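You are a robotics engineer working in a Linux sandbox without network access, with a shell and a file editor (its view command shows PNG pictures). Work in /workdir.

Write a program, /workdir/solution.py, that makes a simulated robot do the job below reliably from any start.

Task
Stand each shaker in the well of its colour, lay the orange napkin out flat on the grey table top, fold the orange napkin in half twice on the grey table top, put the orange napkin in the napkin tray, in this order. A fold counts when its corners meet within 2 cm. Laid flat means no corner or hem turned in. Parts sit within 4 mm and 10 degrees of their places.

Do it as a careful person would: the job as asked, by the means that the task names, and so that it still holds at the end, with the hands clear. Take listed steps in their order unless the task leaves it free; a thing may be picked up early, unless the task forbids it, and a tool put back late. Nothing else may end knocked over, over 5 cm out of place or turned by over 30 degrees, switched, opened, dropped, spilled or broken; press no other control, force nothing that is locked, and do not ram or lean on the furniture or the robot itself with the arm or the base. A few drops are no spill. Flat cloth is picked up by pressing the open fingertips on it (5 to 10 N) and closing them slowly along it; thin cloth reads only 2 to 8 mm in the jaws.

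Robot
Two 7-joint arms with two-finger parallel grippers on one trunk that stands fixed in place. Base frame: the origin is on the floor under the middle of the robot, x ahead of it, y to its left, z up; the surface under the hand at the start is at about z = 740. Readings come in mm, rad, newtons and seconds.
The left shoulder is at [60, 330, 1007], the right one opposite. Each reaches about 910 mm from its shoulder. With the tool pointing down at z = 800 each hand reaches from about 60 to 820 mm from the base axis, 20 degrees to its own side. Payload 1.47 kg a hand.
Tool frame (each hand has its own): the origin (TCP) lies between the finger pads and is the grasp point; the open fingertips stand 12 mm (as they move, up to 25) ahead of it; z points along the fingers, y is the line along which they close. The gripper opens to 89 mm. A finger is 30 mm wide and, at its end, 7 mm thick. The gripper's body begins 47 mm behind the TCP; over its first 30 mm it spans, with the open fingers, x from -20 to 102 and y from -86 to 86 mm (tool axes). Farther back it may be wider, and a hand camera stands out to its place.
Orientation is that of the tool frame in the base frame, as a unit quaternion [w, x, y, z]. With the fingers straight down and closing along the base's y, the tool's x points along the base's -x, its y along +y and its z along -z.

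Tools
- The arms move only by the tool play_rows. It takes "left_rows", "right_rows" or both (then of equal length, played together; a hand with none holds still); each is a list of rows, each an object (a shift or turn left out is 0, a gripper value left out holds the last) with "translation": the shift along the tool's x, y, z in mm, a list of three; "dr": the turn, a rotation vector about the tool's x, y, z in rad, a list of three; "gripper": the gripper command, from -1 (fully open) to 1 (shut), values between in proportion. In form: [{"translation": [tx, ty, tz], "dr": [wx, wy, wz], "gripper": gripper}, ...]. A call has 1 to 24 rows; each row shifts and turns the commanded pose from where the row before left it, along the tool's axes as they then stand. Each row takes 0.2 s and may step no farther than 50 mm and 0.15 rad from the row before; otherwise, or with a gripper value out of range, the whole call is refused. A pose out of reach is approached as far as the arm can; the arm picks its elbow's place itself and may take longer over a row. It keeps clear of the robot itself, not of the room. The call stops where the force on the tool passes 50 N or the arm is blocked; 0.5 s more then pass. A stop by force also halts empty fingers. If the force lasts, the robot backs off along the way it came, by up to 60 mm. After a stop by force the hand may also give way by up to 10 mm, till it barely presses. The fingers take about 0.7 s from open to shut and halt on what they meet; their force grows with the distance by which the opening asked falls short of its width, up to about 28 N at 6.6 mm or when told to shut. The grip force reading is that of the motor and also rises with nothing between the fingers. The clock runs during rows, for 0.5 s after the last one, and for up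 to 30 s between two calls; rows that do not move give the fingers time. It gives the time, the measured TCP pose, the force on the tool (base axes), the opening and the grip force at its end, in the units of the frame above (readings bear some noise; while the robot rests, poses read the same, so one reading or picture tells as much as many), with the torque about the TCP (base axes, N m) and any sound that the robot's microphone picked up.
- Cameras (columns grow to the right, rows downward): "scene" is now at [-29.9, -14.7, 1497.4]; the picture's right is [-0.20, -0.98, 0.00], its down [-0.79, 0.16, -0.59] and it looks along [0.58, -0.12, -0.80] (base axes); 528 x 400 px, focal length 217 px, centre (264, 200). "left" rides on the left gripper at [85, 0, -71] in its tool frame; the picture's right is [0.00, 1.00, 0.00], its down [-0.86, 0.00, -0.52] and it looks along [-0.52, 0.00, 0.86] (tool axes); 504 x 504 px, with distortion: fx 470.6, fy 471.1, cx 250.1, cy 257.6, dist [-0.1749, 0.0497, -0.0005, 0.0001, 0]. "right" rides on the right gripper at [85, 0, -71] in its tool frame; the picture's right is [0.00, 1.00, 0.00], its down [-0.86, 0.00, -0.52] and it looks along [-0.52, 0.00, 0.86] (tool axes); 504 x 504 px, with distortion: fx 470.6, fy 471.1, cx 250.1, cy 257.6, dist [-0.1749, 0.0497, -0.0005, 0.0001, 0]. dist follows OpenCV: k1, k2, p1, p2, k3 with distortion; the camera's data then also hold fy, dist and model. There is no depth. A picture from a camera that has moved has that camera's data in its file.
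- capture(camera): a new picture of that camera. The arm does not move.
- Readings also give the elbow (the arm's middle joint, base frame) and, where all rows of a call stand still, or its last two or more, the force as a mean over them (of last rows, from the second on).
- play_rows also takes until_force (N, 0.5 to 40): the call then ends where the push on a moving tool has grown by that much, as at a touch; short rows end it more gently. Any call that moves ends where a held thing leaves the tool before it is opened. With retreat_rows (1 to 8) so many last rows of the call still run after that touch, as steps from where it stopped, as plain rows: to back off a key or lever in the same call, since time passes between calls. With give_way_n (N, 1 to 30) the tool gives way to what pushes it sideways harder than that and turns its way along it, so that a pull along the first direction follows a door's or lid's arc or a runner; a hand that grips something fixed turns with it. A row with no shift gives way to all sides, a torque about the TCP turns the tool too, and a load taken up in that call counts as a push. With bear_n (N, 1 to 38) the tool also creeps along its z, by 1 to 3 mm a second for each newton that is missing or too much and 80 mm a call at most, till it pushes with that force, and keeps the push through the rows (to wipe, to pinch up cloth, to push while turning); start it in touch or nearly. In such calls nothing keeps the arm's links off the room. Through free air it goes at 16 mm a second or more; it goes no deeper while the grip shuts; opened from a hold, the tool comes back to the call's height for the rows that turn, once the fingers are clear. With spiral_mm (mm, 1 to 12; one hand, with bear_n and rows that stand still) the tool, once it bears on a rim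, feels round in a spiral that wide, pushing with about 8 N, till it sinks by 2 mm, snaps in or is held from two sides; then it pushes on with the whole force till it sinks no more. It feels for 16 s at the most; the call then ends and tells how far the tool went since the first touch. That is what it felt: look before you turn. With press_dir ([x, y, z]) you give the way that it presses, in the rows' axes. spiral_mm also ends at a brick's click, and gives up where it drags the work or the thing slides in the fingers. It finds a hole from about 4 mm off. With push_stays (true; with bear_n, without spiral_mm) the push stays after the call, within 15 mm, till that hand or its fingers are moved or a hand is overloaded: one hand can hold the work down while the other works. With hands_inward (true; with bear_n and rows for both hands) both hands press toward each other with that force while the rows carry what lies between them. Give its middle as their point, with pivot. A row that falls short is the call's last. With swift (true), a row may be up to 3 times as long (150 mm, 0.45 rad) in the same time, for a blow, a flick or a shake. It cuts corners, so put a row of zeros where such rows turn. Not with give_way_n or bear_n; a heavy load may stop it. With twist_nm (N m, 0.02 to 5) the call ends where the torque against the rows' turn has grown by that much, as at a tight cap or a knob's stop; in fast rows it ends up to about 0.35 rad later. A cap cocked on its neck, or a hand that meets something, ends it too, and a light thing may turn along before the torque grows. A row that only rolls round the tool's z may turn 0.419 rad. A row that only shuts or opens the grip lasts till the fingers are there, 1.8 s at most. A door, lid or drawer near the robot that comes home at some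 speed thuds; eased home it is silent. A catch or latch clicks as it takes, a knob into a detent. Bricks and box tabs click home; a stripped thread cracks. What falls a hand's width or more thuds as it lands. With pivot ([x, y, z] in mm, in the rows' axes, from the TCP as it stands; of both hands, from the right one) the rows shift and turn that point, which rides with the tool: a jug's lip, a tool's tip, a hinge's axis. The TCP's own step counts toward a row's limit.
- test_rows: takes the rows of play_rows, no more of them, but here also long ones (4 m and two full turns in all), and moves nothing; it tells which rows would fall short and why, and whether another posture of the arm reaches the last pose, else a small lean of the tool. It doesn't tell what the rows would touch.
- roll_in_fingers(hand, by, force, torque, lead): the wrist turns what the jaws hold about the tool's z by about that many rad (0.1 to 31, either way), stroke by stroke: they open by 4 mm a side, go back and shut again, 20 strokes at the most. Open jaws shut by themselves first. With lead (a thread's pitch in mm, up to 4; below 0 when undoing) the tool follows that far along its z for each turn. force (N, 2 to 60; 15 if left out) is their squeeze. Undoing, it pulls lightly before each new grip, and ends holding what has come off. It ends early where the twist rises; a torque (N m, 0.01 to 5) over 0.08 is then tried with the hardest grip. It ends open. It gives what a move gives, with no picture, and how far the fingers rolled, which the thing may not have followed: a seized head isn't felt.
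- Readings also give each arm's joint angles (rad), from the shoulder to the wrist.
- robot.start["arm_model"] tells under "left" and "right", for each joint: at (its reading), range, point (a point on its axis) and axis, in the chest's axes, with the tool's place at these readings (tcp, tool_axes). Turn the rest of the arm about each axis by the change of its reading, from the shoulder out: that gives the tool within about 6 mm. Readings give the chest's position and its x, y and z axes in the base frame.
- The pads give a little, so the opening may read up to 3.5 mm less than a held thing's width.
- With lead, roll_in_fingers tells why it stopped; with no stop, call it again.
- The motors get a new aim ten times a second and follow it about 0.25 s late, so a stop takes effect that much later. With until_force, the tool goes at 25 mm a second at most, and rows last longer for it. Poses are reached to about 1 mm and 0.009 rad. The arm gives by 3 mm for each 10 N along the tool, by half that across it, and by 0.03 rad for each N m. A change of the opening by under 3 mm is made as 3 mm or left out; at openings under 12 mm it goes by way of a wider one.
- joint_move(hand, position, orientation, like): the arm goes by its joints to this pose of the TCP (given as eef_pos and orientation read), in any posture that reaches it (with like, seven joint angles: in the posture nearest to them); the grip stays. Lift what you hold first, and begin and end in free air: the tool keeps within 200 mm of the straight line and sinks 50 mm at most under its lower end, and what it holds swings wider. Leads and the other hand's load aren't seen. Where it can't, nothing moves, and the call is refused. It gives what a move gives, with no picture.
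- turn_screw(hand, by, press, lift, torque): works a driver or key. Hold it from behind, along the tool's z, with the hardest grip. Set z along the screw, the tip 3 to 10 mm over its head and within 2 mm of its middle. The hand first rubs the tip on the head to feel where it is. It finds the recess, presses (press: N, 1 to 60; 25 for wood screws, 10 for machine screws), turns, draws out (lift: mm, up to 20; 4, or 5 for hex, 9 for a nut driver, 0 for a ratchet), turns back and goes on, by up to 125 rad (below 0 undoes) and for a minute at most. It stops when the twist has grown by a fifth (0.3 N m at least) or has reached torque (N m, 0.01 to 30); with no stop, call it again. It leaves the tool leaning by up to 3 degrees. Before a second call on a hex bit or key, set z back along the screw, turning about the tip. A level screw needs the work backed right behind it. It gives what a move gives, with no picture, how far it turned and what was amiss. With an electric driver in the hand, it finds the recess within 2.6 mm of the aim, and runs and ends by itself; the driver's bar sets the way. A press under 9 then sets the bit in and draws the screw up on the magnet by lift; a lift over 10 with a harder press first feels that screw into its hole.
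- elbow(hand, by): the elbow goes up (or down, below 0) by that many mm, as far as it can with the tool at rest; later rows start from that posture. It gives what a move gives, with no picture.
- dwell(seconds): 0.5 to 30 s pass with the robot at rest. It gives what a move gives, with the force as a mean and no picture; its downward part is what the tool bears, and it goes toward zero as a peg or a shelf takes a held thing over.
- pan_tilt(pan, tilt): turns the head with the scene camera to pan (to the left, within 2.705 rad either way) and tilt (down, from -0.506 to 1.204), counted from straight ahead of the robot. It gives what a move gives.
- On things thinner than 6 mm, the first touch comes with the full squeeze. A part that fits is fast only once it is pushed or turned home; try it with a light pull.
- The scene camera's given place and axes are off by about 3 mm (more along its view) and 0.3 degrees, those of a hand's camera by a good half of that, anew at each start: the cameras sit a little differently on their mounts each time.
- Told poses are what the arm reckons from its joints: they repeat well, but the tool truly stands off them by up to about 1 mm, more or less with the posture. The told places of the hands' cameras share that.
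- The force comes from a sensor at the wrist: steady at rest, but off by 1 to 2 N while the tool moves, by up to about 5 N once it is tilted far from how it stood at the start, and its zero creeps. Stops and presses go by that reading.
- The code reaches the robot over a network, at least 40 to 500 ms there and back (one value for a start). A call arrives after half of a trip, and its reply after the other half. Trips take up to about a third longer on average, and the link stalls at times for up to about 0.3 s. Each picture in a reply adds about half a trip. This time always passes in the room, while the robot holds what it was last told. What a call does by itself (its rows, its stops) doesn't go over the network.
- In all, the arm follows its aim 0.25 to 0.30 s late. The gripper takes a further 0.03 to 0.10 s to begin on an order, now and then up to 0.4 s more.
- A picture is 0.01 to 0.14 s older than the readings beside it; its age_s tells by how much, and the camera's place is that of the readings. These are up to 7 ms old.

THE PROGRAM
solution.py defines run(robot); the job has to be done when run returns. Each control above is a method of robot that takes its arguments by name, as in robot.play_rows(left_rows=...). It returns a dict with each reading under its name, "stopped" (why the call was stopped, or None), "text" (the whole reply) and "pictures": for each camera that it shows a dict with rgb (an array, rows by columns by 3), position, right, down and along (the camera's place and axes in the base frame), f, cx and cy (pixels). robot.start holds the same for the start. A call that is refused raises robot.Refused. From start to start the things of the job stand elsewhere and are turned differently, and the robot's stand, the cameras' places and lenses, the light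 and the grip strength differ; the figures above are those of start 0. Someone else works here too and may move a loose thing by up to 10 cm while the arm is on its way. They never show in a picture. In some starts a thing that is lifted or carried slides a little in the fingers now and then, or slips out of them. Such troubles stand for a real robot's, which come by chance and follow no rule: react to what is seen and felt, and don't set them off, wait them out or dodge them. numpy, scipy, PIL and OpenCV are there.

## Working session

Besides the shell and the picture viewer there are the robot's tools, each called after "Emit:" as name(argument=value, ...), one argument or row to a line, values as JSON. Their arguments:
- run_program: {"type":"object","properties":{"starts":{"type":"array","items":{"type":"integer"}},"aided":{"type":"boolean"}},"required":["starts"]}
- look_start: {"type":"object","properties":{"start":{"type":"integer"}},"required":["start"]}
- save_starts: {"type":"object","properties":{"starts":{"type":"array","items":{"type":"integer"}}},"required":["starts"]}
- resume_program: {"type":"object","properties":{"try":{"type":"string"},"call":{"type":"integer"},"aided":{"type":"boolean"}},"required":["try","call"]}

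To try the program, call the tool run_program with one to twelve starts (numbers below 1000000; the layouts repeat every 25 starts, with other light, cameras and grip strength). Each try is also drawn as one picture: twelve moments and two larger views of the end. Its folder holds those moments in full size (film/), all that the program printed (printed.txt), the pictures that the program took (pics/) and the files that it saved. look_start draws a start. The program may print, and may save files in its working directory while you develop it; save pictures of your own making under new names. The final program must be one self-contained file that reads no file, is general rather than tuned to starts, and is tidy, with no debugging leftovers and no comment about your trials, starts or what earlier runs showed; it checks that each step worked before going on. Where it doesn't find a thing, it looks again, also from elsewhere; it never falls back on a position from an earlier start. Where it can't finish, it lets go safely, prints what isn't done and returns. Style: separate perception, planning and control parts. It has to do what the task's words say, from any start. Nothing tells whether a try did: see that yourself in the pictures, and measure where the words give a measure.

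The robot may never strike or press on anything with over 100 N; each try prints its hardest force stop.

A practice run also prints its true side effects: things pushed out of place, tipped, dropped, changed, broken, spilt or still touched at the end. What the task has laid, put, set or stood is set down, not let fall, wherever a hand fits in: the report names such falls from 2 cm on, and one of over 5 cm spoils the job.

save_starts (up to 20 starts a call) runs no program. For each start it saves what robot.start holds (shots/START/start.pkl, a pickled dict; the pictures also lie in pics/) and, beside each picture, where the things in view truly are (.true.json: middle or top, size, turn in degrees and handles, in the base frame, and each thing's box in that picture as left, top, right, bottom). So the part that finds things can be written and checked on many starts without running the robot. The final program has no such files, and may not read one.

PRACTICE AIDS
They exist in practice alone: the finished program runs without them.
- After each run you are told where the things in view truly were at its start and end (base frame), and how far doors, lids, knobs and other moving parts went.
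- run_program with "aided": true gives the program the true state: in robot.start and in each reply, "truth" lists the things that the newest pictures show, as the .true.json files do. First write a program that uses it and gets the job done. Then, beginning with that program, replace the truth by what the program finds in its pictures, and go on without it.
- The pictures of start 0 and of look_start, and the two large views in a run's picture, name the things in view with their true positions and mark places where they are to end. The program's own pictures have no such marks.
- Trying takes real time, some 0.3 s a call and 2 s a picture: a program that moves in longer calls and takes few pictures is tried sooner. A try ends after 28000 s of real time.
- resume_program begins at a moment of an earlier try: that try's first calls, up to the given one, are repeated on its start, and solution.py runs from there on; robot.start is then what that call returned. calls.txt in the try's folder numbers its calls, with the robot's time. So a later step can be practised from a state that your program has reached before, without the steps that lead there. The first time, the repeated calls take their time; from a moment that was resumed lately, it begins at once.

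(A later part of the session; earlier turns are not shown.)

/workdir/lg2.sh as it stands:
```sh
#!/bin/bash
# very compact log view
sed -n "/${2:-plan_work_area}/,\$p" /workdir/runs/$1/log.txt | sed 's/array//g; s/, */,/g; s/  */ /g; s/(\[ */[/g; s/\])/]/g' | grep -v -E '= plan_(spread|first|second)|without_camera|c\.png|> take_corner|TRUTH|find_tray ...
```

```bash
cd /workdir; for d in runs/057*; do echo == $d; ./lg2.sh $(basename $d) | grep -v -E "rub [lr]:16|rub l:0.0" | awk '/ n[0-9]+.png/{ if (p) next; p=1; print; next } {p=0; print}' | cut -c1-130; done
```

```text
== runs/057_start10
 144.2 = plan_work_area Slab(centre=[418.,-108.],yaw=0.0,size=(273.0,273.0),top=740.0)
 151.1 n0151.png area 0.403 len [219.7 151.5 209.6 127.3] gaps [15.8 14.7 32.7 7.7] rag 25.3 rum 6308
 151.1 > hang_and_lay call 101 []
 164.9 rub l:46.0>0.0=1.7
 183.1 rub r:46.0>0.0=2.0
 199.6 = pull_taut 231.175
 218.6 n0218.png area 0.973 len [268.9 269.1 264.3 273.1] gaps [11.9 2. 0.6 6.9] rag 8.7 rum 0
 218.6 > smooth_corner call 132 []
 229.6 > smooth_corner call 138 []
 233.2 Trying again: the napkin has been moved
 233.2 > let_go call 140 []
 253.5 n0253.png area 0.987 len [272.9 269.7 265.6 274.2] gaps [9.8 2.4 0.8 6.9] rag 6.6 rum 0
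 253.5 > smooth_corner call 151 []
 265.7 > smooth_corner call 157 []
 269.3 Trying again: the napkin has been moved
 269.3 > let_go call 159 []
 289.7 n0289.png area 0.981 cut len [275.4 259.7 267.1 277.9] gaps [11.1 3.4 1.4 6.7] rag 7.5 rum 311
 291.4 > smooth_corner call 172 []
 302.9 > smooth_corner call 178 []
 302.9 Trying again: a corner of the napkin is out of reach
 302.9 > let_go call 178 []
 307.8 n0307.png area 0.974 len [273.5 255.5 270. 279. ] gaps [8.1 9.5 0.3 6.3] rag 8.1 rum 477
 307.8 > draw_out call 182 []
 321.5 rub l:46.0>0.0=1.7
 333.4 > let_go call 192 []
 342.3 n0342.png area 0.564 len [149.7 323.2 157.4 306.7] gaps [42.9 31.3 56.1 25.2] rag 31.4 rum 2781
 342.3 > hang_and_lay call 199 []
 355.5 rub l:46.0>0.0=1.7
 374.5 rub r:46.0>0.0=7.2
 383.8 = pull_taut 193.125
 402.0 n0402.png area 0.950 len [264.6 285.1 276.8 243. ] gaps [10.8 12.4 3.2 3.1] rag 9.6 rum 759
 402.0 > hang_and_lay call 225 []
 415.5 rub l:46.0>0.0=0.0
 428.5 rub l:54.0>0.0=1.7
 446.4 rub r:46.0>0.0=2.0
 455.6 = pull_taut 213.575
 476.6 n0476.png area 0.976 len [266.9 271.1 271.3 268.8] gaps [12.6 3.2 6.1 9.9] rag 8.7 rum 0
 476.6 > smooth_corner call 258 []
 487.7 > smooth_corner call 264 []
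 493.6 Trying again: the napkin has been moved
 493.6 > let_go call 267 []
 515.5 n0515.png area 0.993 len [270.2 271.6 272.5 272.2] gaps [10.1 1.4 6. 8.7] rag 6.8 rum 0
 515.5 > smooth_corner call 278 []
 527.7 > smooth_corner call 284 []
 541.8 > smooth_corner call 291 []
 559.4 n0559.png area 0.996 len [269.5 269.4 272.5 273.1] gaps [4.3 2.5 1.7 1.3] rag 4.1 rum 0
 566.0 > make_fold call 304 []
 585.8 rub l:40.0>0.0=2.0 r:40.0>0.0=2.0
 603.3 n0603.png area 0.503 len [135.8 272.9 135.7 275.4] gaps [8.9 7.9 0.3 2.9] rag 6.5 rum 81
 609.9 > flip_over call 321 []
 619.9 rub r:52.0>0.0=4.9
 624.6 = corner_shift [-0.8 7.5]
 637.4 n0637.png area 0.248 len [135.8 131.3 135.1 139.7] gaps [5.8 2.7 0.8 8.9] rag 6.4 rum 1224
 637.4 > put_in_tray call 335 []
 646.7 rub r:33.0>0.0=2.3
 661.0 n0661.png area 0.259 len [134.4 134.4 140.5 145.7] gaps [4.3 6.1 2.3 8.2] rag 5.6 rum 1045
 663.1 done
== runs/057_start12
 147.6 = plan_work_area Slab(centre=[426.,-212.],yaw=0.0,size=(273.0,273.0),top=740.0)
 155.1 n0155.png area 0.375 len [212.8 160.8 189.4 126.3] gaps [ 5.3 26.9 29. 9. ] rag 21.8 rum 6894
 155.1 > draw_out call 95 []
 166.1 rub r:46.0>0.0=1.5
 180.3 > let_go call 104 []
 189.1 n0189.png area 0.433 len [134.4 370.5 141.9 301.6] gaps [32.1 18.5 67.9 14.4] rag 30.8 rum 3750
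 189.1 > draw_out call 111 []
 200.1 rub r:46.0>0.0=1.5
 211.0 > let_go call 120 []
 219.8 n0219.png area 0.362 len [132.7 205.2 130.2 370. ] gaps [43.6 7.3 23.4 27.8] rag 28.8 rum 2711
 219.8 > draw_out call 127 []
 231.4 rub r:46.0>0.0=2.0
 243.3 > let_go call 136 []
 254.7 n0254.png area 0.366 len [145.1 209.3 105.7 257.6] gaps [20.2 14.6 26.7 21.8] rag 19.3 rum 2874
 254.7 > hang_and_lay call 143 []
 268.7 rub l:46.0>0.0=2.0
 287.3 rub r:46.0>0.0=6.8
 298.1 = pull_taut 204.85
 318.8 n0318.png area 0.795 len [196.1 262.2 279.5 251.8] gaps [ 1.1 28.8 13.5 25.9] rag 21.9 rum 3153
 318.8 > draw_out call 171 []
 329.8 rub r:46.0>0.0=1.5
 341.1 > let_go call 180 []
 349.8 n0349.png area 0.345 len [110.8 259.6 88.8 312.4] gaps [18.2 22. 32.2 18.3] rag 24.6 rum 3241
 349.8 > hang_and_lay call 187 []
 364.0 rub l:46.0>0.0=6.5
 378.9 rub r:46.0>0.0=1.5
 391.5 = pull_taut 235.975
 411.8 n0411.png area 0.364 len [ 80.3 262.3 151.3 304.9] gaps [ 6.8 28.2 4.2 20.4] rag 15.2 rum 4991
 411.8 > draw_out call 216 []
 422.8 rub r:46.0>0.0=2.4
 433.7 > let_go call 225 []
 442.4 n0442.png area 0.283 len [100.6 237. 144.1 251. ] gaps [12.2 6.5 72.6 9.3] rag 40.4 rum 4631
 442.4 > hang_and_lay call 232 []
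 456.9 rub l:46.0>0.0=2.0
 471.7 rub r:46.0>0.0=2.0
 475.6 STOPPED stopped in row 11 (left hand): the held thing left the tool; the commanded pose is now the measured one
 475.6 Trying again: the napkin has slipped from the left hand
 475.6 > let_go call 247 []
 500.7 n0500.png area 0.613 len [219.1 231.3 275.7 202.5] gaps [45.5 2.4 46. 8.2] rag 26.8 rum 2077
 500.7 > draw_out call 258 []
 512.7 rub r:46.0>0.0=2.0
 524.5 > let_go call 267 []
 535.6 n0535.png area 0.555 len [212.1 203.8 189.8 242. ] gaps [51.2 2.2 33.4 12.6] rag 30.0 rum 6179
 535.6 > draw_out call 274 []
 546.5 rub r:46.0>0.0=2.0
 558.7 > let_go call 283 []
 567.4 n0567.png area 0.635 len [198.7 274.7 244.4 202.2] gaps [26.5 5. 31.2 28.6] rag 24.5 rum 880
 567.4 > draw_out call 290 []
 578.4 rub r:46.0>0.0=2.4
 592.1 > let_go call 299 []
 600.9 n0600.png area 0.563 len [217.8 184.6 181.8 283.3] gaps [42.1 33.8 6.4 39.7] rag 30.1 rum 3496
 600.9 > draw_out call 306 []
 612.0 rub r:46.0>0.0=2.0
 625.4 > let_go call 315 []
 634.3 n0634.png area 0.340 len [111.8 220.5 119.8 203.4] gaps [ 9.4 3.8 5.7 22.1] rag 28.5 rum 5161
 634.3 > draw_out call 322 []
 644.9 rub r:46.0>0.0=8.3
 658.2 > let_go call 331 []
 666.9 n0666.png area 0.327 len [ 99.4 335.1 209.4 130.9] gaps [ 7.2 23.9 66.9 13.9] rag 29.1 rum 7754
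 666.9 > hang_and_lay call 338 []
 681.3 rub l:46.0>0.0=2.0
 696.8 rub r:46.0>0.0=1.5
 704.3 = pull_taut 173.225
 723.9 n0723.png area 0.929 len [257.8 266.2 269.4 266.6] gaps [ 0.4 9.6 2.3 37.2] rag 26.7 rum 16
 723.9 > draw_out call 363 []
 734.9 rub r:46.0>0.0=1.5
 748.0 > let_go call 372 []
 756.7 n0756.png area 0.445 len [128.8 344.4 93.4 270.5] gaps [11.6 57. 15.6 32.7] rag 31.4 rum 4450
 756.7 > draw_out call 379 []
 767.5 rub r:46.0>0.0=1.5
 780.8 > let_go call 388 []
 786.9 TROUBLE Traceback (most recent call last):
 File "solution.py",line 2202,in run
 do_napkin(arms,world)
 ~~~~~~~~~^^^^^^^^^^^^^
 File "solution.py",line 2097,in do_napkin
 raise Trouble("the napkin does not get folded and into the tray")
<run_path>.Trouble: the napkin does not get folded and into the tray

== runs/057_start13
 135.4 = plan_work_area Slab(centre=[386.,-100.],yaw=0.0,size=(273.0,273.0),top=740.0)
 143.8 n0143.png area 0.391 len [215.3 169.6 183.6 128.5] gaps [13.4 17.5 31.8 13.5] rag 20.9 rum 5962
 143.8 > hang_and_lay call 94 []
 158.1 rub l:46.0>0.0=1.6
 178.8 rub r:46.0>0.0=2.0
 192.8 = pull_taut 225.675
 212.8 n0212.png area 0.976 len [271.1 268.2 265.6 273.9] gaps [13.8 2.2 4.1 8.4] rag 9.7 rum 0
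 212.8 > smooth_corner call 127 []
 224.3 > smooth_corner call 133 []
 228.0 Trying again: the napkin has been moved
 228.0 > let_go call 135 []
 233.4 n0233.png area 0.983 len [272.8 267.3 265.9 275.6] gaps [11.4 1.5 5.5 8.5] rag 7.6 rum 0
 233.4 > smooth_corner call 139 []
 244.8 > smooth_corner call 145 []
 250.7 Trying again: the napkin has been moved
 250.7 > let_go call 148 []
 256.8 n0256.png area 0.989 len [272.6 267.4 269.7 274.9] gaps [10.1 1.7 5.6 7.4] rag 6.8 rum 100
 256.8 > smooth_corner call 152 []
 268.4 STOPPED stopped in row 1 (right hand): the arm was blocked (arm near the robot's body); the commanded pose is now the measu
 268.4 > smooth_corner call 158 []
 274.7 Trying again: the napkin has been moved
 274.7 > let_go call 161 []
 281.0 n0281.png area 0.876 len [242.5 267.9 235.2 274.1] gaps [2.3 1.9 5.2 0.4] rag 5.5 rum 18
 281.0 > hang_and_lay call 165 []
 294.3 rub l:46.0>0.0=2.0
 308.1 rub r:46.0>0.0=2.0
 318.4 = pull_taut 224.475
 338.1 n0338.png area 0.979 len [274. 269. 264.2 275.6] gaps [12. 7.2 9.3 8.5] rag 9.4 rum 40
 338.1 > smooth_corner call 193 []
 349.7 > smooth_corner call 199 []
 353.4 Trying again: the napkin has been moved
 353.4 > let_go call 201 []
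 375.6 n0375.png area 0.988 len [273.6 269.1 267.3 276.5] gaps [10.9 6.3 9.6 8.8] rag 8.2 rum 4
 375.6 > smooth_corner call 212 []
 387.4 > smooth_corner call 218 []
 391.1 Trying again: the napkin has been moved
 391.1 > let_go call 220 []
 413.4 n0413.png area 0.986 len [268.3 270.3 272.7 275.7] gaps [10. 6.5 10.9 9.5] rag 9.2 rum 85
 413.4 > smooth_corner call 231 []
 425.2 > smooth_corner call 237 []
 428.9 Trying again: the napkin has been moved
 428.9 > let_go call 239 []
 434.3 n0434.png area 0.923 len [241.4 268.3 265.2 276.2] gaps [ 0.5 6.4 9.3 11.8] rag 8.1 rum 23
 434.3 > hang_and_lay call 243 []
 449.6 rub l:46.0>0.0=2.0
 462.1 rub r:46.0>0.0=1.6
 472.4 = pull_taut 210.875
 492.1 n0492.png area 0.987 len [272.3 270.1 269.7 274.7] gaps [10.2 2.4 12.4 8.1] rag 9.1 rum 67
 492.1 > smooth_corner call 270 []
 503.4 > smooth_corner call 276 []
 509.5 Trying again: the napkin has been moved
 509.5 > let_go call 279 []
 532.3 n0532.png area 0.995 len [272.4 268.7 273.2 275.9] gaps [ 8.9 1.5 12. 9.9] rag 8.8 rum 51
 532.3 > smooth_corner call 290 []
 544.7 > smooth_corner call 296 []
 550.8 Trying again: the napkin has been moved
 550.8 > let_go call 299 []
 572.6 n0572.png area 0.975 cut len [268. 269. 265.3 276.1] gaps [ 7.4 1. 13.7 8.2] rag 9.7 rum 35
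 574.4 > smooth_corner call 312 []
 586.0 STOPPED stopped in row 1 (right hand): the arm was blocked (arm near the robot's body); the commanded pose is now the measu
 586.0 > smooth_corner call 318 []
 592.2 Trying again: the napkin has been moved
 592.2 > let_go call 321 []
 598.6 n0598.png area 0.881 len [242.6 268.2 239.1 275. ] gaps [ 1.9 2.1 11.3 1.1] rag 8.0 rum 5
 598.6 > hang_and_lay call 325 []
 612.1 rub l:46.0>0.0=2.0
 625.8 rub r:46.0>0.0=2.0
 633.1 = pull_taut 204.625
 653.4 n0653.png area 0.985 len [272.1 272.5 270.3 274.4] gaps [11. 7.9 20.7 7.3] rag 14.4 rum 41
 653.4 > smooth_corner call 351 []
 665.5 > smooth_corner call 357 []
 669.2 Trying again: the napkin has been moved
 669.2 > let_go call 359 []
 692.0 n0692.png area 0.987 len [273.3 270.7 268.8 275. ] gaps [10.6 6.9 18.2 7.3] rag 13.7 rum 0
 692.0 > smooth_corner call 370 []
 703.7 > smooth_corner call 376 []
 707.4 Trying again: the napkin has been moved
 707.4 > let_go call 378 []
 712.8 n0712.png area 0.956 len [254.9 272.1 270. 274.3] gaps [ 8.5 6.9 18.8 7.2] rag 13.8 rum 0
 712.8 > smooth_corner call 382 []
 724.7 > smooth_corner call 388 []
 728.2 Trying again: the napkin has been moved
 728.2 > let_go call 390 []
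 749.5 TROUBLE Traceback (most recent call last):
 File "solution.py",line 2202,in run
 do_napkin(arms,world)
 ~~~~~~~~~^^^^^^^^^^^^^
 File "solution.py",line 2097,in do_napkin
 raise Trouble("the napkin does not get folded and into the tray")
<run_path>.Trouble: the napkin does not get folded and into the tray

== runs/057_start14
 133.6 = plan_work_area Slab(centre=[410.,-108.],yaw=0.0,size=(273.0,273.0),top=740.0)
 140.6 n0140.png area 0.377 len [224.3 184.3 190.5 104.9] gaps [13.4 19.4 45. 0.5] rag 57.6 rum 6896
 140.6 > hang_and_lay call 90 []
 154.4 rub l:46.0>0.0=1.6
 167.1 rub r:46.0>0.0=1.6
 182.0 = pull_taut 225.375
 201.4 n0201.png area 0.981 len [261.9 275.5 274.7 268. ] gaps [ 3.4 12.1 9.4 1.9] rag 8.6 rum 17
 201.4 > smooth_corner call 120 []
 213.1 > smooth_corner call 126 []
 216.8 Trying again: the napkin has been moved
 216.8 > let_go call 128 []
 221.9 n0221.png area 0.992 len [266.7 272.1 274.5 271.8] gaps [ 0.7 11.2 7.8 1.6] rag 8.1 rum 16
 221.9 > smooth_corner call 132 []
 221.9 Trying again: a corner of the napkin is out of reach
 221.9 > let_go call 132 []
 226.3 n0226.png area 0.992 len [267.1 272.2 274.5 271.7] gaps [ 0.7 11.5 7.7 2.2] rag 8.2 rum 10
 226.3 > smooth_corner call 136 []
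 226.3 Trying again: a corner of the napkin is out of reach
 226.3 > let_go call 136 []
 230.2 n0230.png area 0.992 len [267.2 272.2 274.4 271.5] gaps [ 0.7 11.5 7.8 1.5] rag 8.1 rum 18
 230.2 > hang_and_lay call 140 []
 243.1 rub l:46.0>0.0=1.6
 256.9 rub r:46.0>0.0=1.9
 267.2 = pull_taut 224.175
 286.6 n0286.png area 0.989 len [267.2 274.2 271.1 273.5] gaps [11.7 10.3 7.1 5. ] rag 8.7 rum 23
 286.6 > smooth_corner call 168 []
 298.7 > smooth_corner call 174 []
 302.4 Trying again: the napkin has been moved
 302.4 > let_go call 176 []
 323.3 n0323.png area 0.993 len [271.4 273.2 269.3 273.4] gaps [11.1 10.5 7.2 4.7] rag 7.7 rum 6
 323.3 > smooth_corner call 187 []
 334.5 > smooth_corner call 193 []
 334.5 Trying again: a corner of the napkin is out of reach
 334.5 > let_go call 193 []
 339.4 n0339.png area 0.994 len [272.5 268.4 270.8 276.3] gaps [10.8 11.5 7.2 4.5] rag 8.4 rum 11
 339.4 > smooth_corner call 197 []
 348.1 STOPPED stopped in row 12 (right hand): the arm was blocked (arm near the robot's body); the commanded pose is now the meas
 349.1 > smooth_corner call 203 []
 349.1 Trying again: a corner of the napkin is out of reach
 349.1 > let_go call 203 []
 353.9 n0353.png area 0.999 len [270. 270.3 274.7 275.6] gaps [ 4.7 12.1 7.5 4.7] rag 8.9 rum 11
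 353.9 > hang_and_lay call 207 []
 367.0 rub l:46.0>0.0=1.6
 383.3 rub r:46.0>0.0=1.9
 392.3 = pull_taut 214.775
 413.2 n0413.png area 0.991 len [272.4 276.8 268.8 271.2] gaps [15.4 10.7 8.9 9.3] rag 10.5 rum 19
 413.2 > smooth_corner call 234 []
 424.3 > smooth_corner call 240 []
 427.9 Trying again: the napkin has been moved
 427.9 > let_go call 242 []
 433.0 n0433.png area 1.003 len [274.2 274.2 271.7 273.6] gaps [11.2 9.5 8.1 8.8] rag 7.6 rum 9
 433.0 > smooth_corner call 246 []
 444.5 > smooth_corner call 252 []
 448.1 Trying again: the napkin has been moved
 448.1 > let_go call 254 []
 453.4 n0453.png area 0.999 len [274.5 270.6 271.9 274.6] gaps [11.2 10.1 8.2 8.8] rag 7.6 rum 7
 453.4 > smooth_corner call 258 []
 464.3 > smooth_corner call 264 []
 464.3 Trying again: a corner of the napkin is out of reach
 464.3 > let_go call 264 []
 469.2 n0469.png area 0.997 len [277.5 273.5 265.5 274.6] gaps [13. 8.6 8.2 10. ] rag 9.0 rum 8
 469.2 > draw_out call 268 []
 479.1 rub r:46.0>0.0=1.6
 491.8 > let_go call 277 []
 500.0 n0500.png area 0.409 len [159.1 136.1 190.6 356.9] gaps [31.5 29.3 5.3 38.7] rag 32.9 rum 3356
 500.0 > draw_out call 284 []
 509.9 rub r:46.0>0.0=1.9
 523.1 > let_go call 293 []
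 531.3 n0531.png area 0.344 len [131.3 142.7 172.6 243.1] gaps [27.6 16.4 29.4 19.4] rag 21.8 rum 5059
 531.3 > draw_out call 300 []
 545.4 rub l:46.0>0.0=2.4
 557.4 > let_go call 310 []
 566.4 n0566.png area 0.257 len [250. 126. 82.3 144.3] gaps [27.2 3.8 0.6 1.5] rag 21.2 rum 2919
 566.4 > hang_and_lay call 317 []
 576.6 rub r:46.0>0.0=1.9
 591.2 rub l:46.0>0.0=1.6
 607.6 = pull_taut 265.4574070067045
 624.8 TROUBLE Traceback (most recent call last):
 File "solution.py",line 2202,in run
 do_napkin(arms,world)
 ~~~~~~~~~^^^^^^^^^^^^^
 File "solution.py",line 2097,in do_napkin
 raise Trouble("the napkin does not get folded and into the tray")
<run_path>.Trouble: the napkin does not get folded and into the tray

== runs/057_start16
 182.2 = plan_work_area Slab(centre=[410.,-108.],yaw=0.0,size=(273.0,273.0),top=740.0)
 189.5 n0189.png area 0.380 len [221. 214. 194.4 68.7] gaps [15. 44.5 12.3 0.3] rag 50.8 rum 4990
 189.5 > hang_and_lay call 110 []
 211.1 rub l:46.0>0.0=1.9
 232.8 rub r:46.0>0.0=1.9
 247.6 = pull_taut 220.2
 272.5 n0272.png area 0.971 len [268.7 269.3 266.5 271.5] gaps [ 5.9 3.1 0.6 13.3] rag 9.8 rum 0
 272.5 > smooth_corner call 149 []
 285.7 > smooth_corner call 155 []
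 289.6 Trying again: the napkin has been moved
 289.6 > let_go call 157 []
 312.8 n0312.png area 0.983 len [272.4 269.5 266.3 273.5] gaps [ 4.6 1.7 0.7 12.6] rag 9.1 rum 0
 312.8 > smooth_corner call 168 []
 328.4 n0328.png area 0.986 len [269.7 268. 269.4 273. ] gaps [3.7 2.2 0.4 1.3] rag 3.5 rum 0
 335.9 > make_fold call 180 []
 357.2 rub l:40.0>0.0=1.9 r:40.0>0.0=1.9
 376.5 n0376.png area 0.500 len [134.8 272.2 135.2 275.3] gaps [4. 1.3 1.9 1.9] rag 3.1 rum 0
 384.0 > flip_over call 197 []
 395.7 rub r:52.0>0.0=5.5
 400.7 = corner_shift [1.9 7.9]
 415.0 n0415.png area 0.250 len [137.2 134.8 133. 137. ] gaps [3.2 0.9 0.8 4.4] rag 2.9 rum 327
 415.0 > put_in_tray call 211 []
 425.9 rub r:33.0>0.0=1.9
 441.8 n0441.png area 0.259 len [133.7 135.8 138.1 146.4] gaps [2.7 6.5 1. 7.2] rag 5.2 rum 402
 444.1 done
== runs/057_start21
 180.8 = plan_work_area Slab(centre=[394.,-100.],yaw=0.0,size=(273.0,273.0),top=740.0)
 188.4 n0188.png area 0.354 len [212.1 146. 195.9 116. ] gaps [ 1.1 29.9 12. 18. ] rag 20.7 rum 6373
 188.4 > hang_and_lay call 114 []
 203.5 rub l:46.0>0.0=6.4
 218.4 rub r:46.0>0.0=1.6
 234.2 = pull_taut 235.75
 254.6 n0254.png area 0.973 len [268.8 271. 262.3 273.8] gaps [ 5.7 2.9 5.7 10.1] rag 9.3 rum 0
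 254.6 > smooth_corner call 145 []
 266.6 > smooth_corner call 151 []
 272.4 Trying again: the napkin has been moved
 272.4 > let_go call 154 []
 279.0 n0279.png area 0.982 len [274.3 269.1 263.1 273.4] gaps [3.2 3.5 6. 8. ] rag 7.2 rum 0
 279.0 > smooth_corner call 158 []
 294.3 > smooth_corner call 165 []
 300.8 Trying again: the napkin has been moved
 300.8 > let_go call 168 []
 306.8 n0306.png area 0.978 len [272.3 269.8 264.2 270.7] gaps [4.2 2. 2.9 6.3] rag 6.0 rum 0
 313.9 > make_fold call 176 []
 333.6 rub l:40.0>0.0=1.9 r:40.0>0.0=1.9
 352.9 n0352.png area 0.492 len [134.5 273. 133.4 269.9] gaps [3.7 0.4 1.8 5.9] rag 4.1 rum 1
 360.0 > flip_over call 193 []
 371.0 rub r:52.0>0.0=6.4
 375.8 = corner_shift [-5.8 7.4]
 389.7 n0389.png area 0.245 len [136.4 134.6 132.8 134. ] gaps [2.6 1.9 0.3 5.3] rag 4.3 rum 398
 389.7 > put_in_tray call 207 []
 400.1 rub r:33.0>0.0=1.9
 416.7 n0416.png area 0.253 len [133.4 133.8 138.7 141.1] gaps [3.5 6. 1.9 4.4] rag 4.4 rum 288
 418.9 done
== runs/057_start22
 152.2 = plan_work_area Slab(centre=[434.,-148.],yaw=0.0,size=(273.0,273.0),top=740.0)
 159.9 n0159.png area 0.345 len [181.7 172.4 187.8 104.9] gaps [ 0.7 19.3 19.4 1.6] rag 46.8 rum 8366
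 159.9 > draw_out call 106 []
 169.7 rub r:46.0>0.0=6.7
 184.5 > let_go call 115 []
 194.1 n0194.png area 0.364 len [140.7 190.3 120.9 280.8] gaps [41.3 24.3 29.5 25.1] rag 27.7 rum 1596
 194.1 > hang_and_lay call 122 []
 207.9 rub l:46.0>0.0=1.6
 227.2 rub r:46.0>0.0=2.4
 242.1 = pull_taut 244.28634375987878
 263.5 n0263.png area 0.646 len [108. 266.1 273.2 278.6] gaps [22.6 47.6 9.6 17.4] rag 34.2 rum 2532
 263.5 > hang_and_lay call 153 []
 277.2 rub l:46.0>0.0=7.7
 292.3 rub r:46.0>0.0=1.9
 304.7 = pull_taut 235.15
 326.4 n0326.png area 0.660 len [160.5 248.3 230.6 264.8] gaps [10.3 10.8 4.8 17.6] rag 13.6 rum 5134
 326.4 > draw_out call 182 []
 336.4 rub r:46.0>0.0=1.6
 349.7 > let_go call 191 []
 358.8 n0358.png area 0.483 len [243.5 159.4 155.3 249.1] gaps [27.6 3.4 10.4 4.2] rag 15.7 rum 2285
 358.8 > hang_and_lay call 198 []
 372.2 rub l:46.0>0.0=1.9
 385.5 rub r:46.0>0.0=1.9
 392.8 = pull_taut 172.17499999999998
 411.0 n0411.png area 0.698 len [266.8 185.6 259.9 210.6] gaps [ 6.4 4.7 12.8 2.7] rag 11.5 rum 2308
 411.0 > hang_and_lay call 223 []
 425.1 rub l:46.0>0.0=1.6
 441.9 rub r:46.0>0.0=6.1
 451.3 = pull_taut 190.125
 469.7 n0469.png area 0.725 len [257.2 199. 264.2 213.8] gaps [ 2.3 1.6 9.5 10. ] rag 10.4 rum 1125
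 469.7 > hang_and_lay call 249 []
 482.9 rub l:46.0>0.0=1.9
 495.7 rub r:46.0>0.0=1.6
 504.8 = pull_taut 214.325
 525.7 n0525.png area 0.989 len [267.7 270.4 276.3 274. ] gaps [ 8.4 3.4 1.6 26.2] rag 18.1 rum 0
 525.7 > smooth_corner call 276 []
 536.9 > smooth_corner call 282 []
 540.6 Trying again: the napkin has been moved
 540.6 > let_go call 284 []
 546.0 n0546.png area 0.992 len [271.8 269.7 272.9 274.8] gaps [ 5.9 3.6 1.7 24.9] rag 17.6 rum 0
 546.0 > smooth_corner call 288 []
 556.9 > smooth_corner call 294 []
 560.7 Trying again: the napkin has been moved
 560.7 > let_go call 296 []
 565.8 n0565.png area 0.994 len [274.4 269.6 272.3 273.7] gaps [ 4.6 3.7 2.3 24.3] rag 17.2 rum 0
 565.8 > smooth_corner call 300 []
 579.6 n0579.png area 0.959 len [252. 269.8 273.6 274.6] gaps [ 1.6 4. 1.8 21.4] rag 14.5 rum 1
 579.6 > hang_and_lay call 308 []
 592.4 rub l:46.0>0.0=1.6
 606.1 rub r:46.0>0.0=1.9
 616.9 = pull_taut 225.6
 636.8 n0636.png area 0.985 len [274.4 269.7 270.8 272.2] gaps [ 5. 12.1 10.9 17.5] rag 12.6 rum 62
 636.8 > smooth_corner call 336 []
 647.7 > smooth_corner call 342 []
 651.3 Trying again: the napkin has been moved
 651.3 > let_go call 344 []
 672.1 n0672.png area 0.989 len [271.8 271.7 271.5 272.4] gaps [ 0.2 11.7 9.3 17.1] rag 12.0 rum 54
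 672.1 > smooth_corner call 355 []
 684.0 > smooth_corner call 361 []
 698.6 > smooth_corner call 368 []
 706.0 Trying again: the napkin has been moved
 706.0 > let_go call 371 []
 712.3 n0712.png area 0.990 len [271.4 271.9 271.4 269.7] gaps [ 0.4 1.3 1.1 17. ] rag 12.2 rum 0
 712.3 > smooth_corner call 375 []
 726.0 n0726.png area 0.996 len [269.7 271.9 272.4 272.3] gaps [ 0.4 1.6 0.7 16.2] rag 11.4 rum 0
 726.0 > draw_out call 383 []
 736.2 rub r:46.0>0.0=1.6
 749.3 > let_go call 392 []
 757.6 n0757.png area 0.386 len [194.8 399.5 97.6 186.3] gaps [ 0.3 46.5 6.6 15.2] rag 22.9 rum 1614
 757.6 > hang_and_lay call 399 []
 770.9 rub l:46.0>0.0=5.1
 784.9 rub r:46.0>0.0=1.6
 792.0 = pull_taut 177.275
 806.8 TROUBLE Traceback (most recent call last):
 File "solution.py",line 2202,in run
 do_napkin(arms,world)
 ~~~~~~~~~^^^^^^^^^^^^^
 File "solution.py",line 2097,in do_napkin
 raise Trouble("the napkin does not get folded and into the tray")
<run_path>.Trouble: the napkin does not get folded and into the tray

== runs/057_start9
 166.3 = plan_work_area Slab(centre=[394.,-44.],yaw=0.3490658503988659,size=(273.0,273.0),top=740.0)
 175.3 n0175.png area 0.349 len [127.7 129. 222.1 225.2] gaps [ 2.6 34.4 0.1 69.8] rag 29.3 rum 6230
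 175.3 > hang_and_lay call 92 []
 192.4 rub l:46.0>0.0=1.7
 208.8 rub r:46.0>0.0=0.7
 217.9 rub r:0.0>46.0=45.6
 236.4 rub r:54.0>0.0=5.3
 246.4 = pull_taut 176.10131587488564
 267.1 n0267.png area 0.635 len [253.6 196.1 246.3 184.5] gaps [21.5 21.1 1.3 2.6] rag 15.9 rum 2155
 267.1 > hang_and_lay call 123 []
 281.9 rub r:46.0>0.0=1.7
 298.3 rub l:46.0>0.0=1.7
 312.3 = pull_taut 233.22622389503616
 334.2 n0334.png area 0.973 len [276.7 275.5 261. 263.5] gaps [4.6 9.1 8.5 9.5] rag 7.6 rum 1
 334.2 > smooth_corner call 151 []
 338.2 Trying again: the napkin has been moved
 338.2 > let_go call 153 []
 345.8 n0345.png area 0.974 len [276.6 275.6 261. 263.4] gaps [4.3 9.2 8. 9. ] rag 7.0 rum 3
 345.8 > smooth_corner call 157 []
 359.8 > smooth_corner call 163 []
 363.7 Trying again: the napkin has been moved
 363.7 > let_go call 165 []
 371.2 n0371.png area 0.971 len [275.6 270.2 262. 266.4] gaps [2.8 8.4 7.6 9.9] rag 10.9 rum 23
 371.2 > smooth_corner call 169 []
 371.2 Trying again: a corner of the napkin is out of reach
 371.2 > let_go call 169 []
 376.8 n0376.png area 0.970 len [275.7 270.6 261.6 266. ] gaps [2.8 9. 7.4 9.5] rag 7.8 rum 4
 376.8 > hang_and_lay call 173 []
 393.2 rub l:46.0>0.0=1.9
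 409.3 rub r:46.0>0.0=1.7
 421.4 = pull_taut 219.9262449141287
 443.4 n0443.png area 0.984 len [275.9 271.2 265.2 274. ] gaps [ 7.4 9.1 5.8 14.2] rag 13.3 rum 0
 443.4 > smooth_corner call 201 []
 457.3 > smooth_corner call 207 []
 461.3 Trying again: the napkin has been moved
 461.3 > let_go call 209 []
 486.2 n0486.png area 0.989 len [274.1 273. 266. 272.7] gaps [ 0.5 9.7 6.2 12. ] rag 10.6 rum 57
 486.2 > smooth_corner call 220 []
 490.4 Trying again: the napkin has been moved
 490.4 > let_go call 222 []
 515.5 n0515.png area 0.989 len [273.8 273.7 266.1 272.3] gaps [ 0.5 9.9 6.6 11.6] rag 13.6 rum 56
 515.5 > smooth_corner call 233 []
 519.6 Trying again: the napkin has been moved
 519.6 > let_go call 235 []
 527.1 n0527.png area 0.989 len [274.5 272.6 265.8 273. ] gaps [ 0.9 9.4 6. 11.6] rag 10.7 rum 33
 527.1 > hang_and_lay call 239 []
 543.6 rub l:46.0>0.0=1.9
 564.2 rub r:46.0>0.0=5.3
 575.9 = pull_taut 214.3284623612377
 599.2 n0599.png area 0.981 len [270.8 272.8 268.3 272.1] gaps [ 9.3 8.5 6. 15.7] rag 12.4 rum 0
 599.2 > smooth_corner call 266 []
 613.1 > smooth_corner call 272 []
 617.1 Trying again: the napkin has been moved
 617.1 > let_go call 274 []
 644.2 n0644.png area 0.978 len [274.3 267.4 266.4 272. ] gaps [ 4.4 8.3 6.8 10.5] rag 7.7 rum 25
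 644.2 > smooth_corner call 285 []
 648.3 Trying again: the napkin has been moved
 648.3 > let_go call 287 []
 655.8 n0655.png area 0.978 len [274.4 267.7 266.2 271.8] gaps [4.4 8.6 6.8 9.6] rag 8.4 rum 20
 655.8 > smooth_corner call 291 []
 659.9 Trying again: the napkin has been moved
 659.9 > let_go call 293 []
 667.4 n0667.png area 0.978 len [274.1 268.1 266.2 271.7] gaps [4.1 9. 6.3 9.9] rag 9.9 rum 14
 667.4 > draw_out call 297 []
 684.5 rub l:46.0>0.0=1.7
 698.1 > let_go call 307 []
 710.8 n0710.png area 0.451 len [168.4 300.4 154.5 279. ] gaps [24.9 22.5 25. 50.4] rag 32.9 rum 4309
 710.8 > draw_out call 314 []
 723.5 rub r:46.0>0.0=1.7
 737.4 > let_go call 323 []
 748.6 n0748.png area 0.450 len [257.3 419.6 88.1 298.5] gaps [ 13.4 120.7 5.9 47.7] rag 34.7 rum 3245
 748.6 > draw_out call 330 []
 761.2 rub r:46.0>0.0=1.7
 776.5 > let_go call 339 []
 783.9 TROUBLE Traceback (most recent call last):
 File "solution.py",line 2202,in run
 do_napkin(arms,world)
 ~~~~~~~~~^^^^^^^^^^^^^
 File "solution.py",line 2097,in do_napkin
 raise Trouble("the napkin does not get folded and into the tray")
<run_path>.Trouble: the napkin does not get folded and into the tray
```

```bash
cd /workdir && wc -l src/*.py exp/dbg.py exp/r1.py && cat build.sh && cat exp/r1.py && cat exp/dbg.py && cat lg2.sh
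```

```text
   223 src/a_head.py
   345 src/b_percep.py
   173 src/c_napkin.py
   282 src/d_plan.py
   325 src/e_clothplan.py
   205 src/f_control.py
   239 src/g_shakers.py
   305 src/h_cloth.py
   112 src/lib0.py
    93 exp/dbg.py
    18 exp/r1.py
  2320 total
#!/bin/bash
cd /workdir; cat src/[a-y]_*.py "$@" > solution.py; python3 -m py_compile solution.py; date
def run(robot):
    arms, world = Arms(robot), World()
    import os
    print(os.getcwd(), os.listdir('.'))
    try:
        if arms.readings['t'] < 1:
            for hand in HANDS:
                arms.swing(hand, *REST[hand])
            stand_shakers(arms, world)
        else:
            survey(arms, world)
        do_napkin(arms, world)
    except Exception as t:
        print('TROUBLE', traceback.format_exc()[-500:])
        arms.look('scene')
        return
    arms.rest()
    print('done')


import functools, inspect, traceback
_ARMS = [None]
def print(*a):
    with open('log.txt', 'a') as f:
        f.write(('%6.1f ' % _ARMS[0].readings['t'] if _ARMS[0] else '') + ' '.join(str(x) for x in a) + '\n')
def dsave(name, im):
    im = np.asarray(im)
    if im.dtype != np.uint8:
        im = (np.clip(im, 0, 1) * 255).astype(np.uint8)
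    if im.ndim == 3:
        im = im[..., ::-1]
    cv2.imwrite(name, im[::-1, ::-1])
np.set_printoptions(suppress=True, precision=1, linewidth=250, legacy='1.25')
def tr(arms, label=''):
    for t in arms.readings.get('truth') or []:
        if t['name'] == 'orange napkin':
            c = np.array(t['own_corners'])
            D = lambda i, j: int(round(norm(c[i] - c[j])))
            print('   TRUTH', label, c.astype(int).tolist(), t.get('lies_open'), t.get('top_z'), 'sides', [D(k, (k + 1) % 4) for k in range(4)], 'diag', D(0, 2), D(1, 3))
            return c
def st(arms, label):
    print(label, arms.readings.get('stopped'), *[(h[0], arms.position(h), arms.gap(h), arms.force(h)) for h in HANDS])
def draw(n, name, s=1.0):
    im=(np.clip(n.colours,0,1)*255).astype(np.uint8)[::-1,::-1,::-1].copy()
    def px(p):
        c=(np.array(p[:2])-n.grid.low)/n.grid.step
        return int(round((n.grid.shape[1]-1-c[1])*s)),int(round((n.grid.shape[0]-1-c[0])*s))
    for p in n.outline[::4]: cv2.circle(im,px(p),0,(255,255,0),-1)
    for p in n.quad.corners: cv2.circle(im,px(p),2,(255,0,0),-1)
    for c in n.corners:
        cv2.line(im,px(c.tip+4*c.outward),px(c.tip+15*c.outward),(0,255,0) if c.quality>.4 else (0,0,255),1)
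        cv2.putText(im,'%d'%(c.quality*100),px(c.tip+22*c.outward+[0,8]),0,0.4,(0,0,0),1)
    r0, c0 = np.array(px(n.outline.max(0) + 45))[::-1].clip(0); r1, c1 = np.array(px(n.outline.min(0) - 45))[::-1]
    im = im[r0:r1, c0:c1].copy()
    cv2.putText(im, name[:-4], (2, 12), 0, 0.45, (255, 0, 0), 1)
    cv2.imwrite(name, im)
_init0 = Arms.__init__
def _init(self, robot):
    _init0(self, robot); _ARMS[0] = self; self.calls = 0
Arms.__init__ = _init
_take0 = Arms._take
def _take(self, reply):
    self.calls += 1
    s = reply.get('stopped')
    r = _take0(self, reply)
    if s and 'changed by as much' not in s: print('   STOPPED', s[:200])
    if 'short' in reply.get('text', ''): print('   SHORT', [l[:260] for l in reply['text'].split('\n') if 'short' in l])
    return r
Arms._take = _take
_n0 = Napkin.__init__
def _n(self, *a, **k):
    _n0(self, *a, **k)
    name = 'n%04d%s.png' % (_ARMS[0].readings['t'], 'c' if self.grid.step < 1 else '')
    draw(self, name)
    print('  ', name, 'area %.3f' % self.spread, 'cut' if self.cut_off else '', 'len', self.quad.lengths, 'gaps', self.corner_gaps(), 'rag %.1f' % self.raggedness(), 'rum %d' % self.rumpling(), 'mid', self.quad.centre,
          [(c.tip.round().astype(int).tolist(), round(c.quality, 2)) for c in self.corners if c.quality > .25])
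    if self.grid.step >= 1: tr(_ARMS[0])
Napkin.__init__ = _n
def _trace(name, result=False):
    f = globals().get(name)
    if f is None: return
    @functools.wraps(f)
    def g(*a, **k):
        if not result: print('>', name, 'call', _ARMS[0].calls, [x for x in a if isinstance(x, (str, int, float))])
        r = f(*a, **k)
        if result: print('=', name, str(r).replace('\n', '')[:420])
        return r
    globals()[name] = g
for _f in 'stand_shakers bring_home slide_stand stand_up put_aside hang_and_lay take_corner smooth_corner draw_out let_go make_fold flip_over put_in_tray'.split(): _trace(_f)
for _f in 'survey find_tray plan_work_area plan_spread pull_taut without_camera_error corner_shift'.split(): _trace(_f, True)
_rub0 = Arms.rub
def _rub(self, strokes, force):
    _rub0(self, strokes, force)
    print('   rub', *[(h[0], s.gaps, self.position(h), self.gap(h), self.force(h)) for h, s in strokes.items()])
Arms.rub = _rub
_cc0 = Arms.carry_cloth
def _cc(self, waypoints, pace):
    try: _cc0(self, waypoints, pace)
    finally: print('   carry', *[(h[0], self.position(h) - p[0], self.gap(h)) for h, p in waypoints[-1].items()])
Arms.carry_cloth = _cc
import os
RUN = int(os.path.basename(os.getcwd())[:3]) if os.path.basename(os.getcwd())[:3].isdigit() else 0
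def snap(arms, hand, label):
    arms.look(hand); print(label, 'gap', arms.gap(hand)); tr(arms, label)
_cc1 = Arms.carry_cloth
def _cc2(self, waypoints, pace):
    _cc1(self, waypoints, pace)
    if SPY and inspect.stack()[1].function in ('put_in_tray',):
        self.look(list(waypoints[0])[0]); tr(self, 'carried')
Arms.carry_cloth = _cc2
SPY = False
#!/bin/bash
# very compact log view
sed -n "/${2:-plan_work_area}/,\$p" /workdir/runs/$1/log.txt | sed 's/array//g; s/, */,/g; s/  */ /g; s/(\[ */[/g; s/\])/]/g' | grep -v -E '= plan_(spread|first|second)|without_camera|c\.png|> take_corner|TRUTH|find_tray|= survey| carry ' | sed -E 's/ mid \[.*//; s/\(.([lr]).,\(([0-9.]+),([0-9.]+)\),\[[^]]*\],([0-9.]+),\[[^]]*\]\)/\1:\2>\3=\4/g' | cut -c1-170
```

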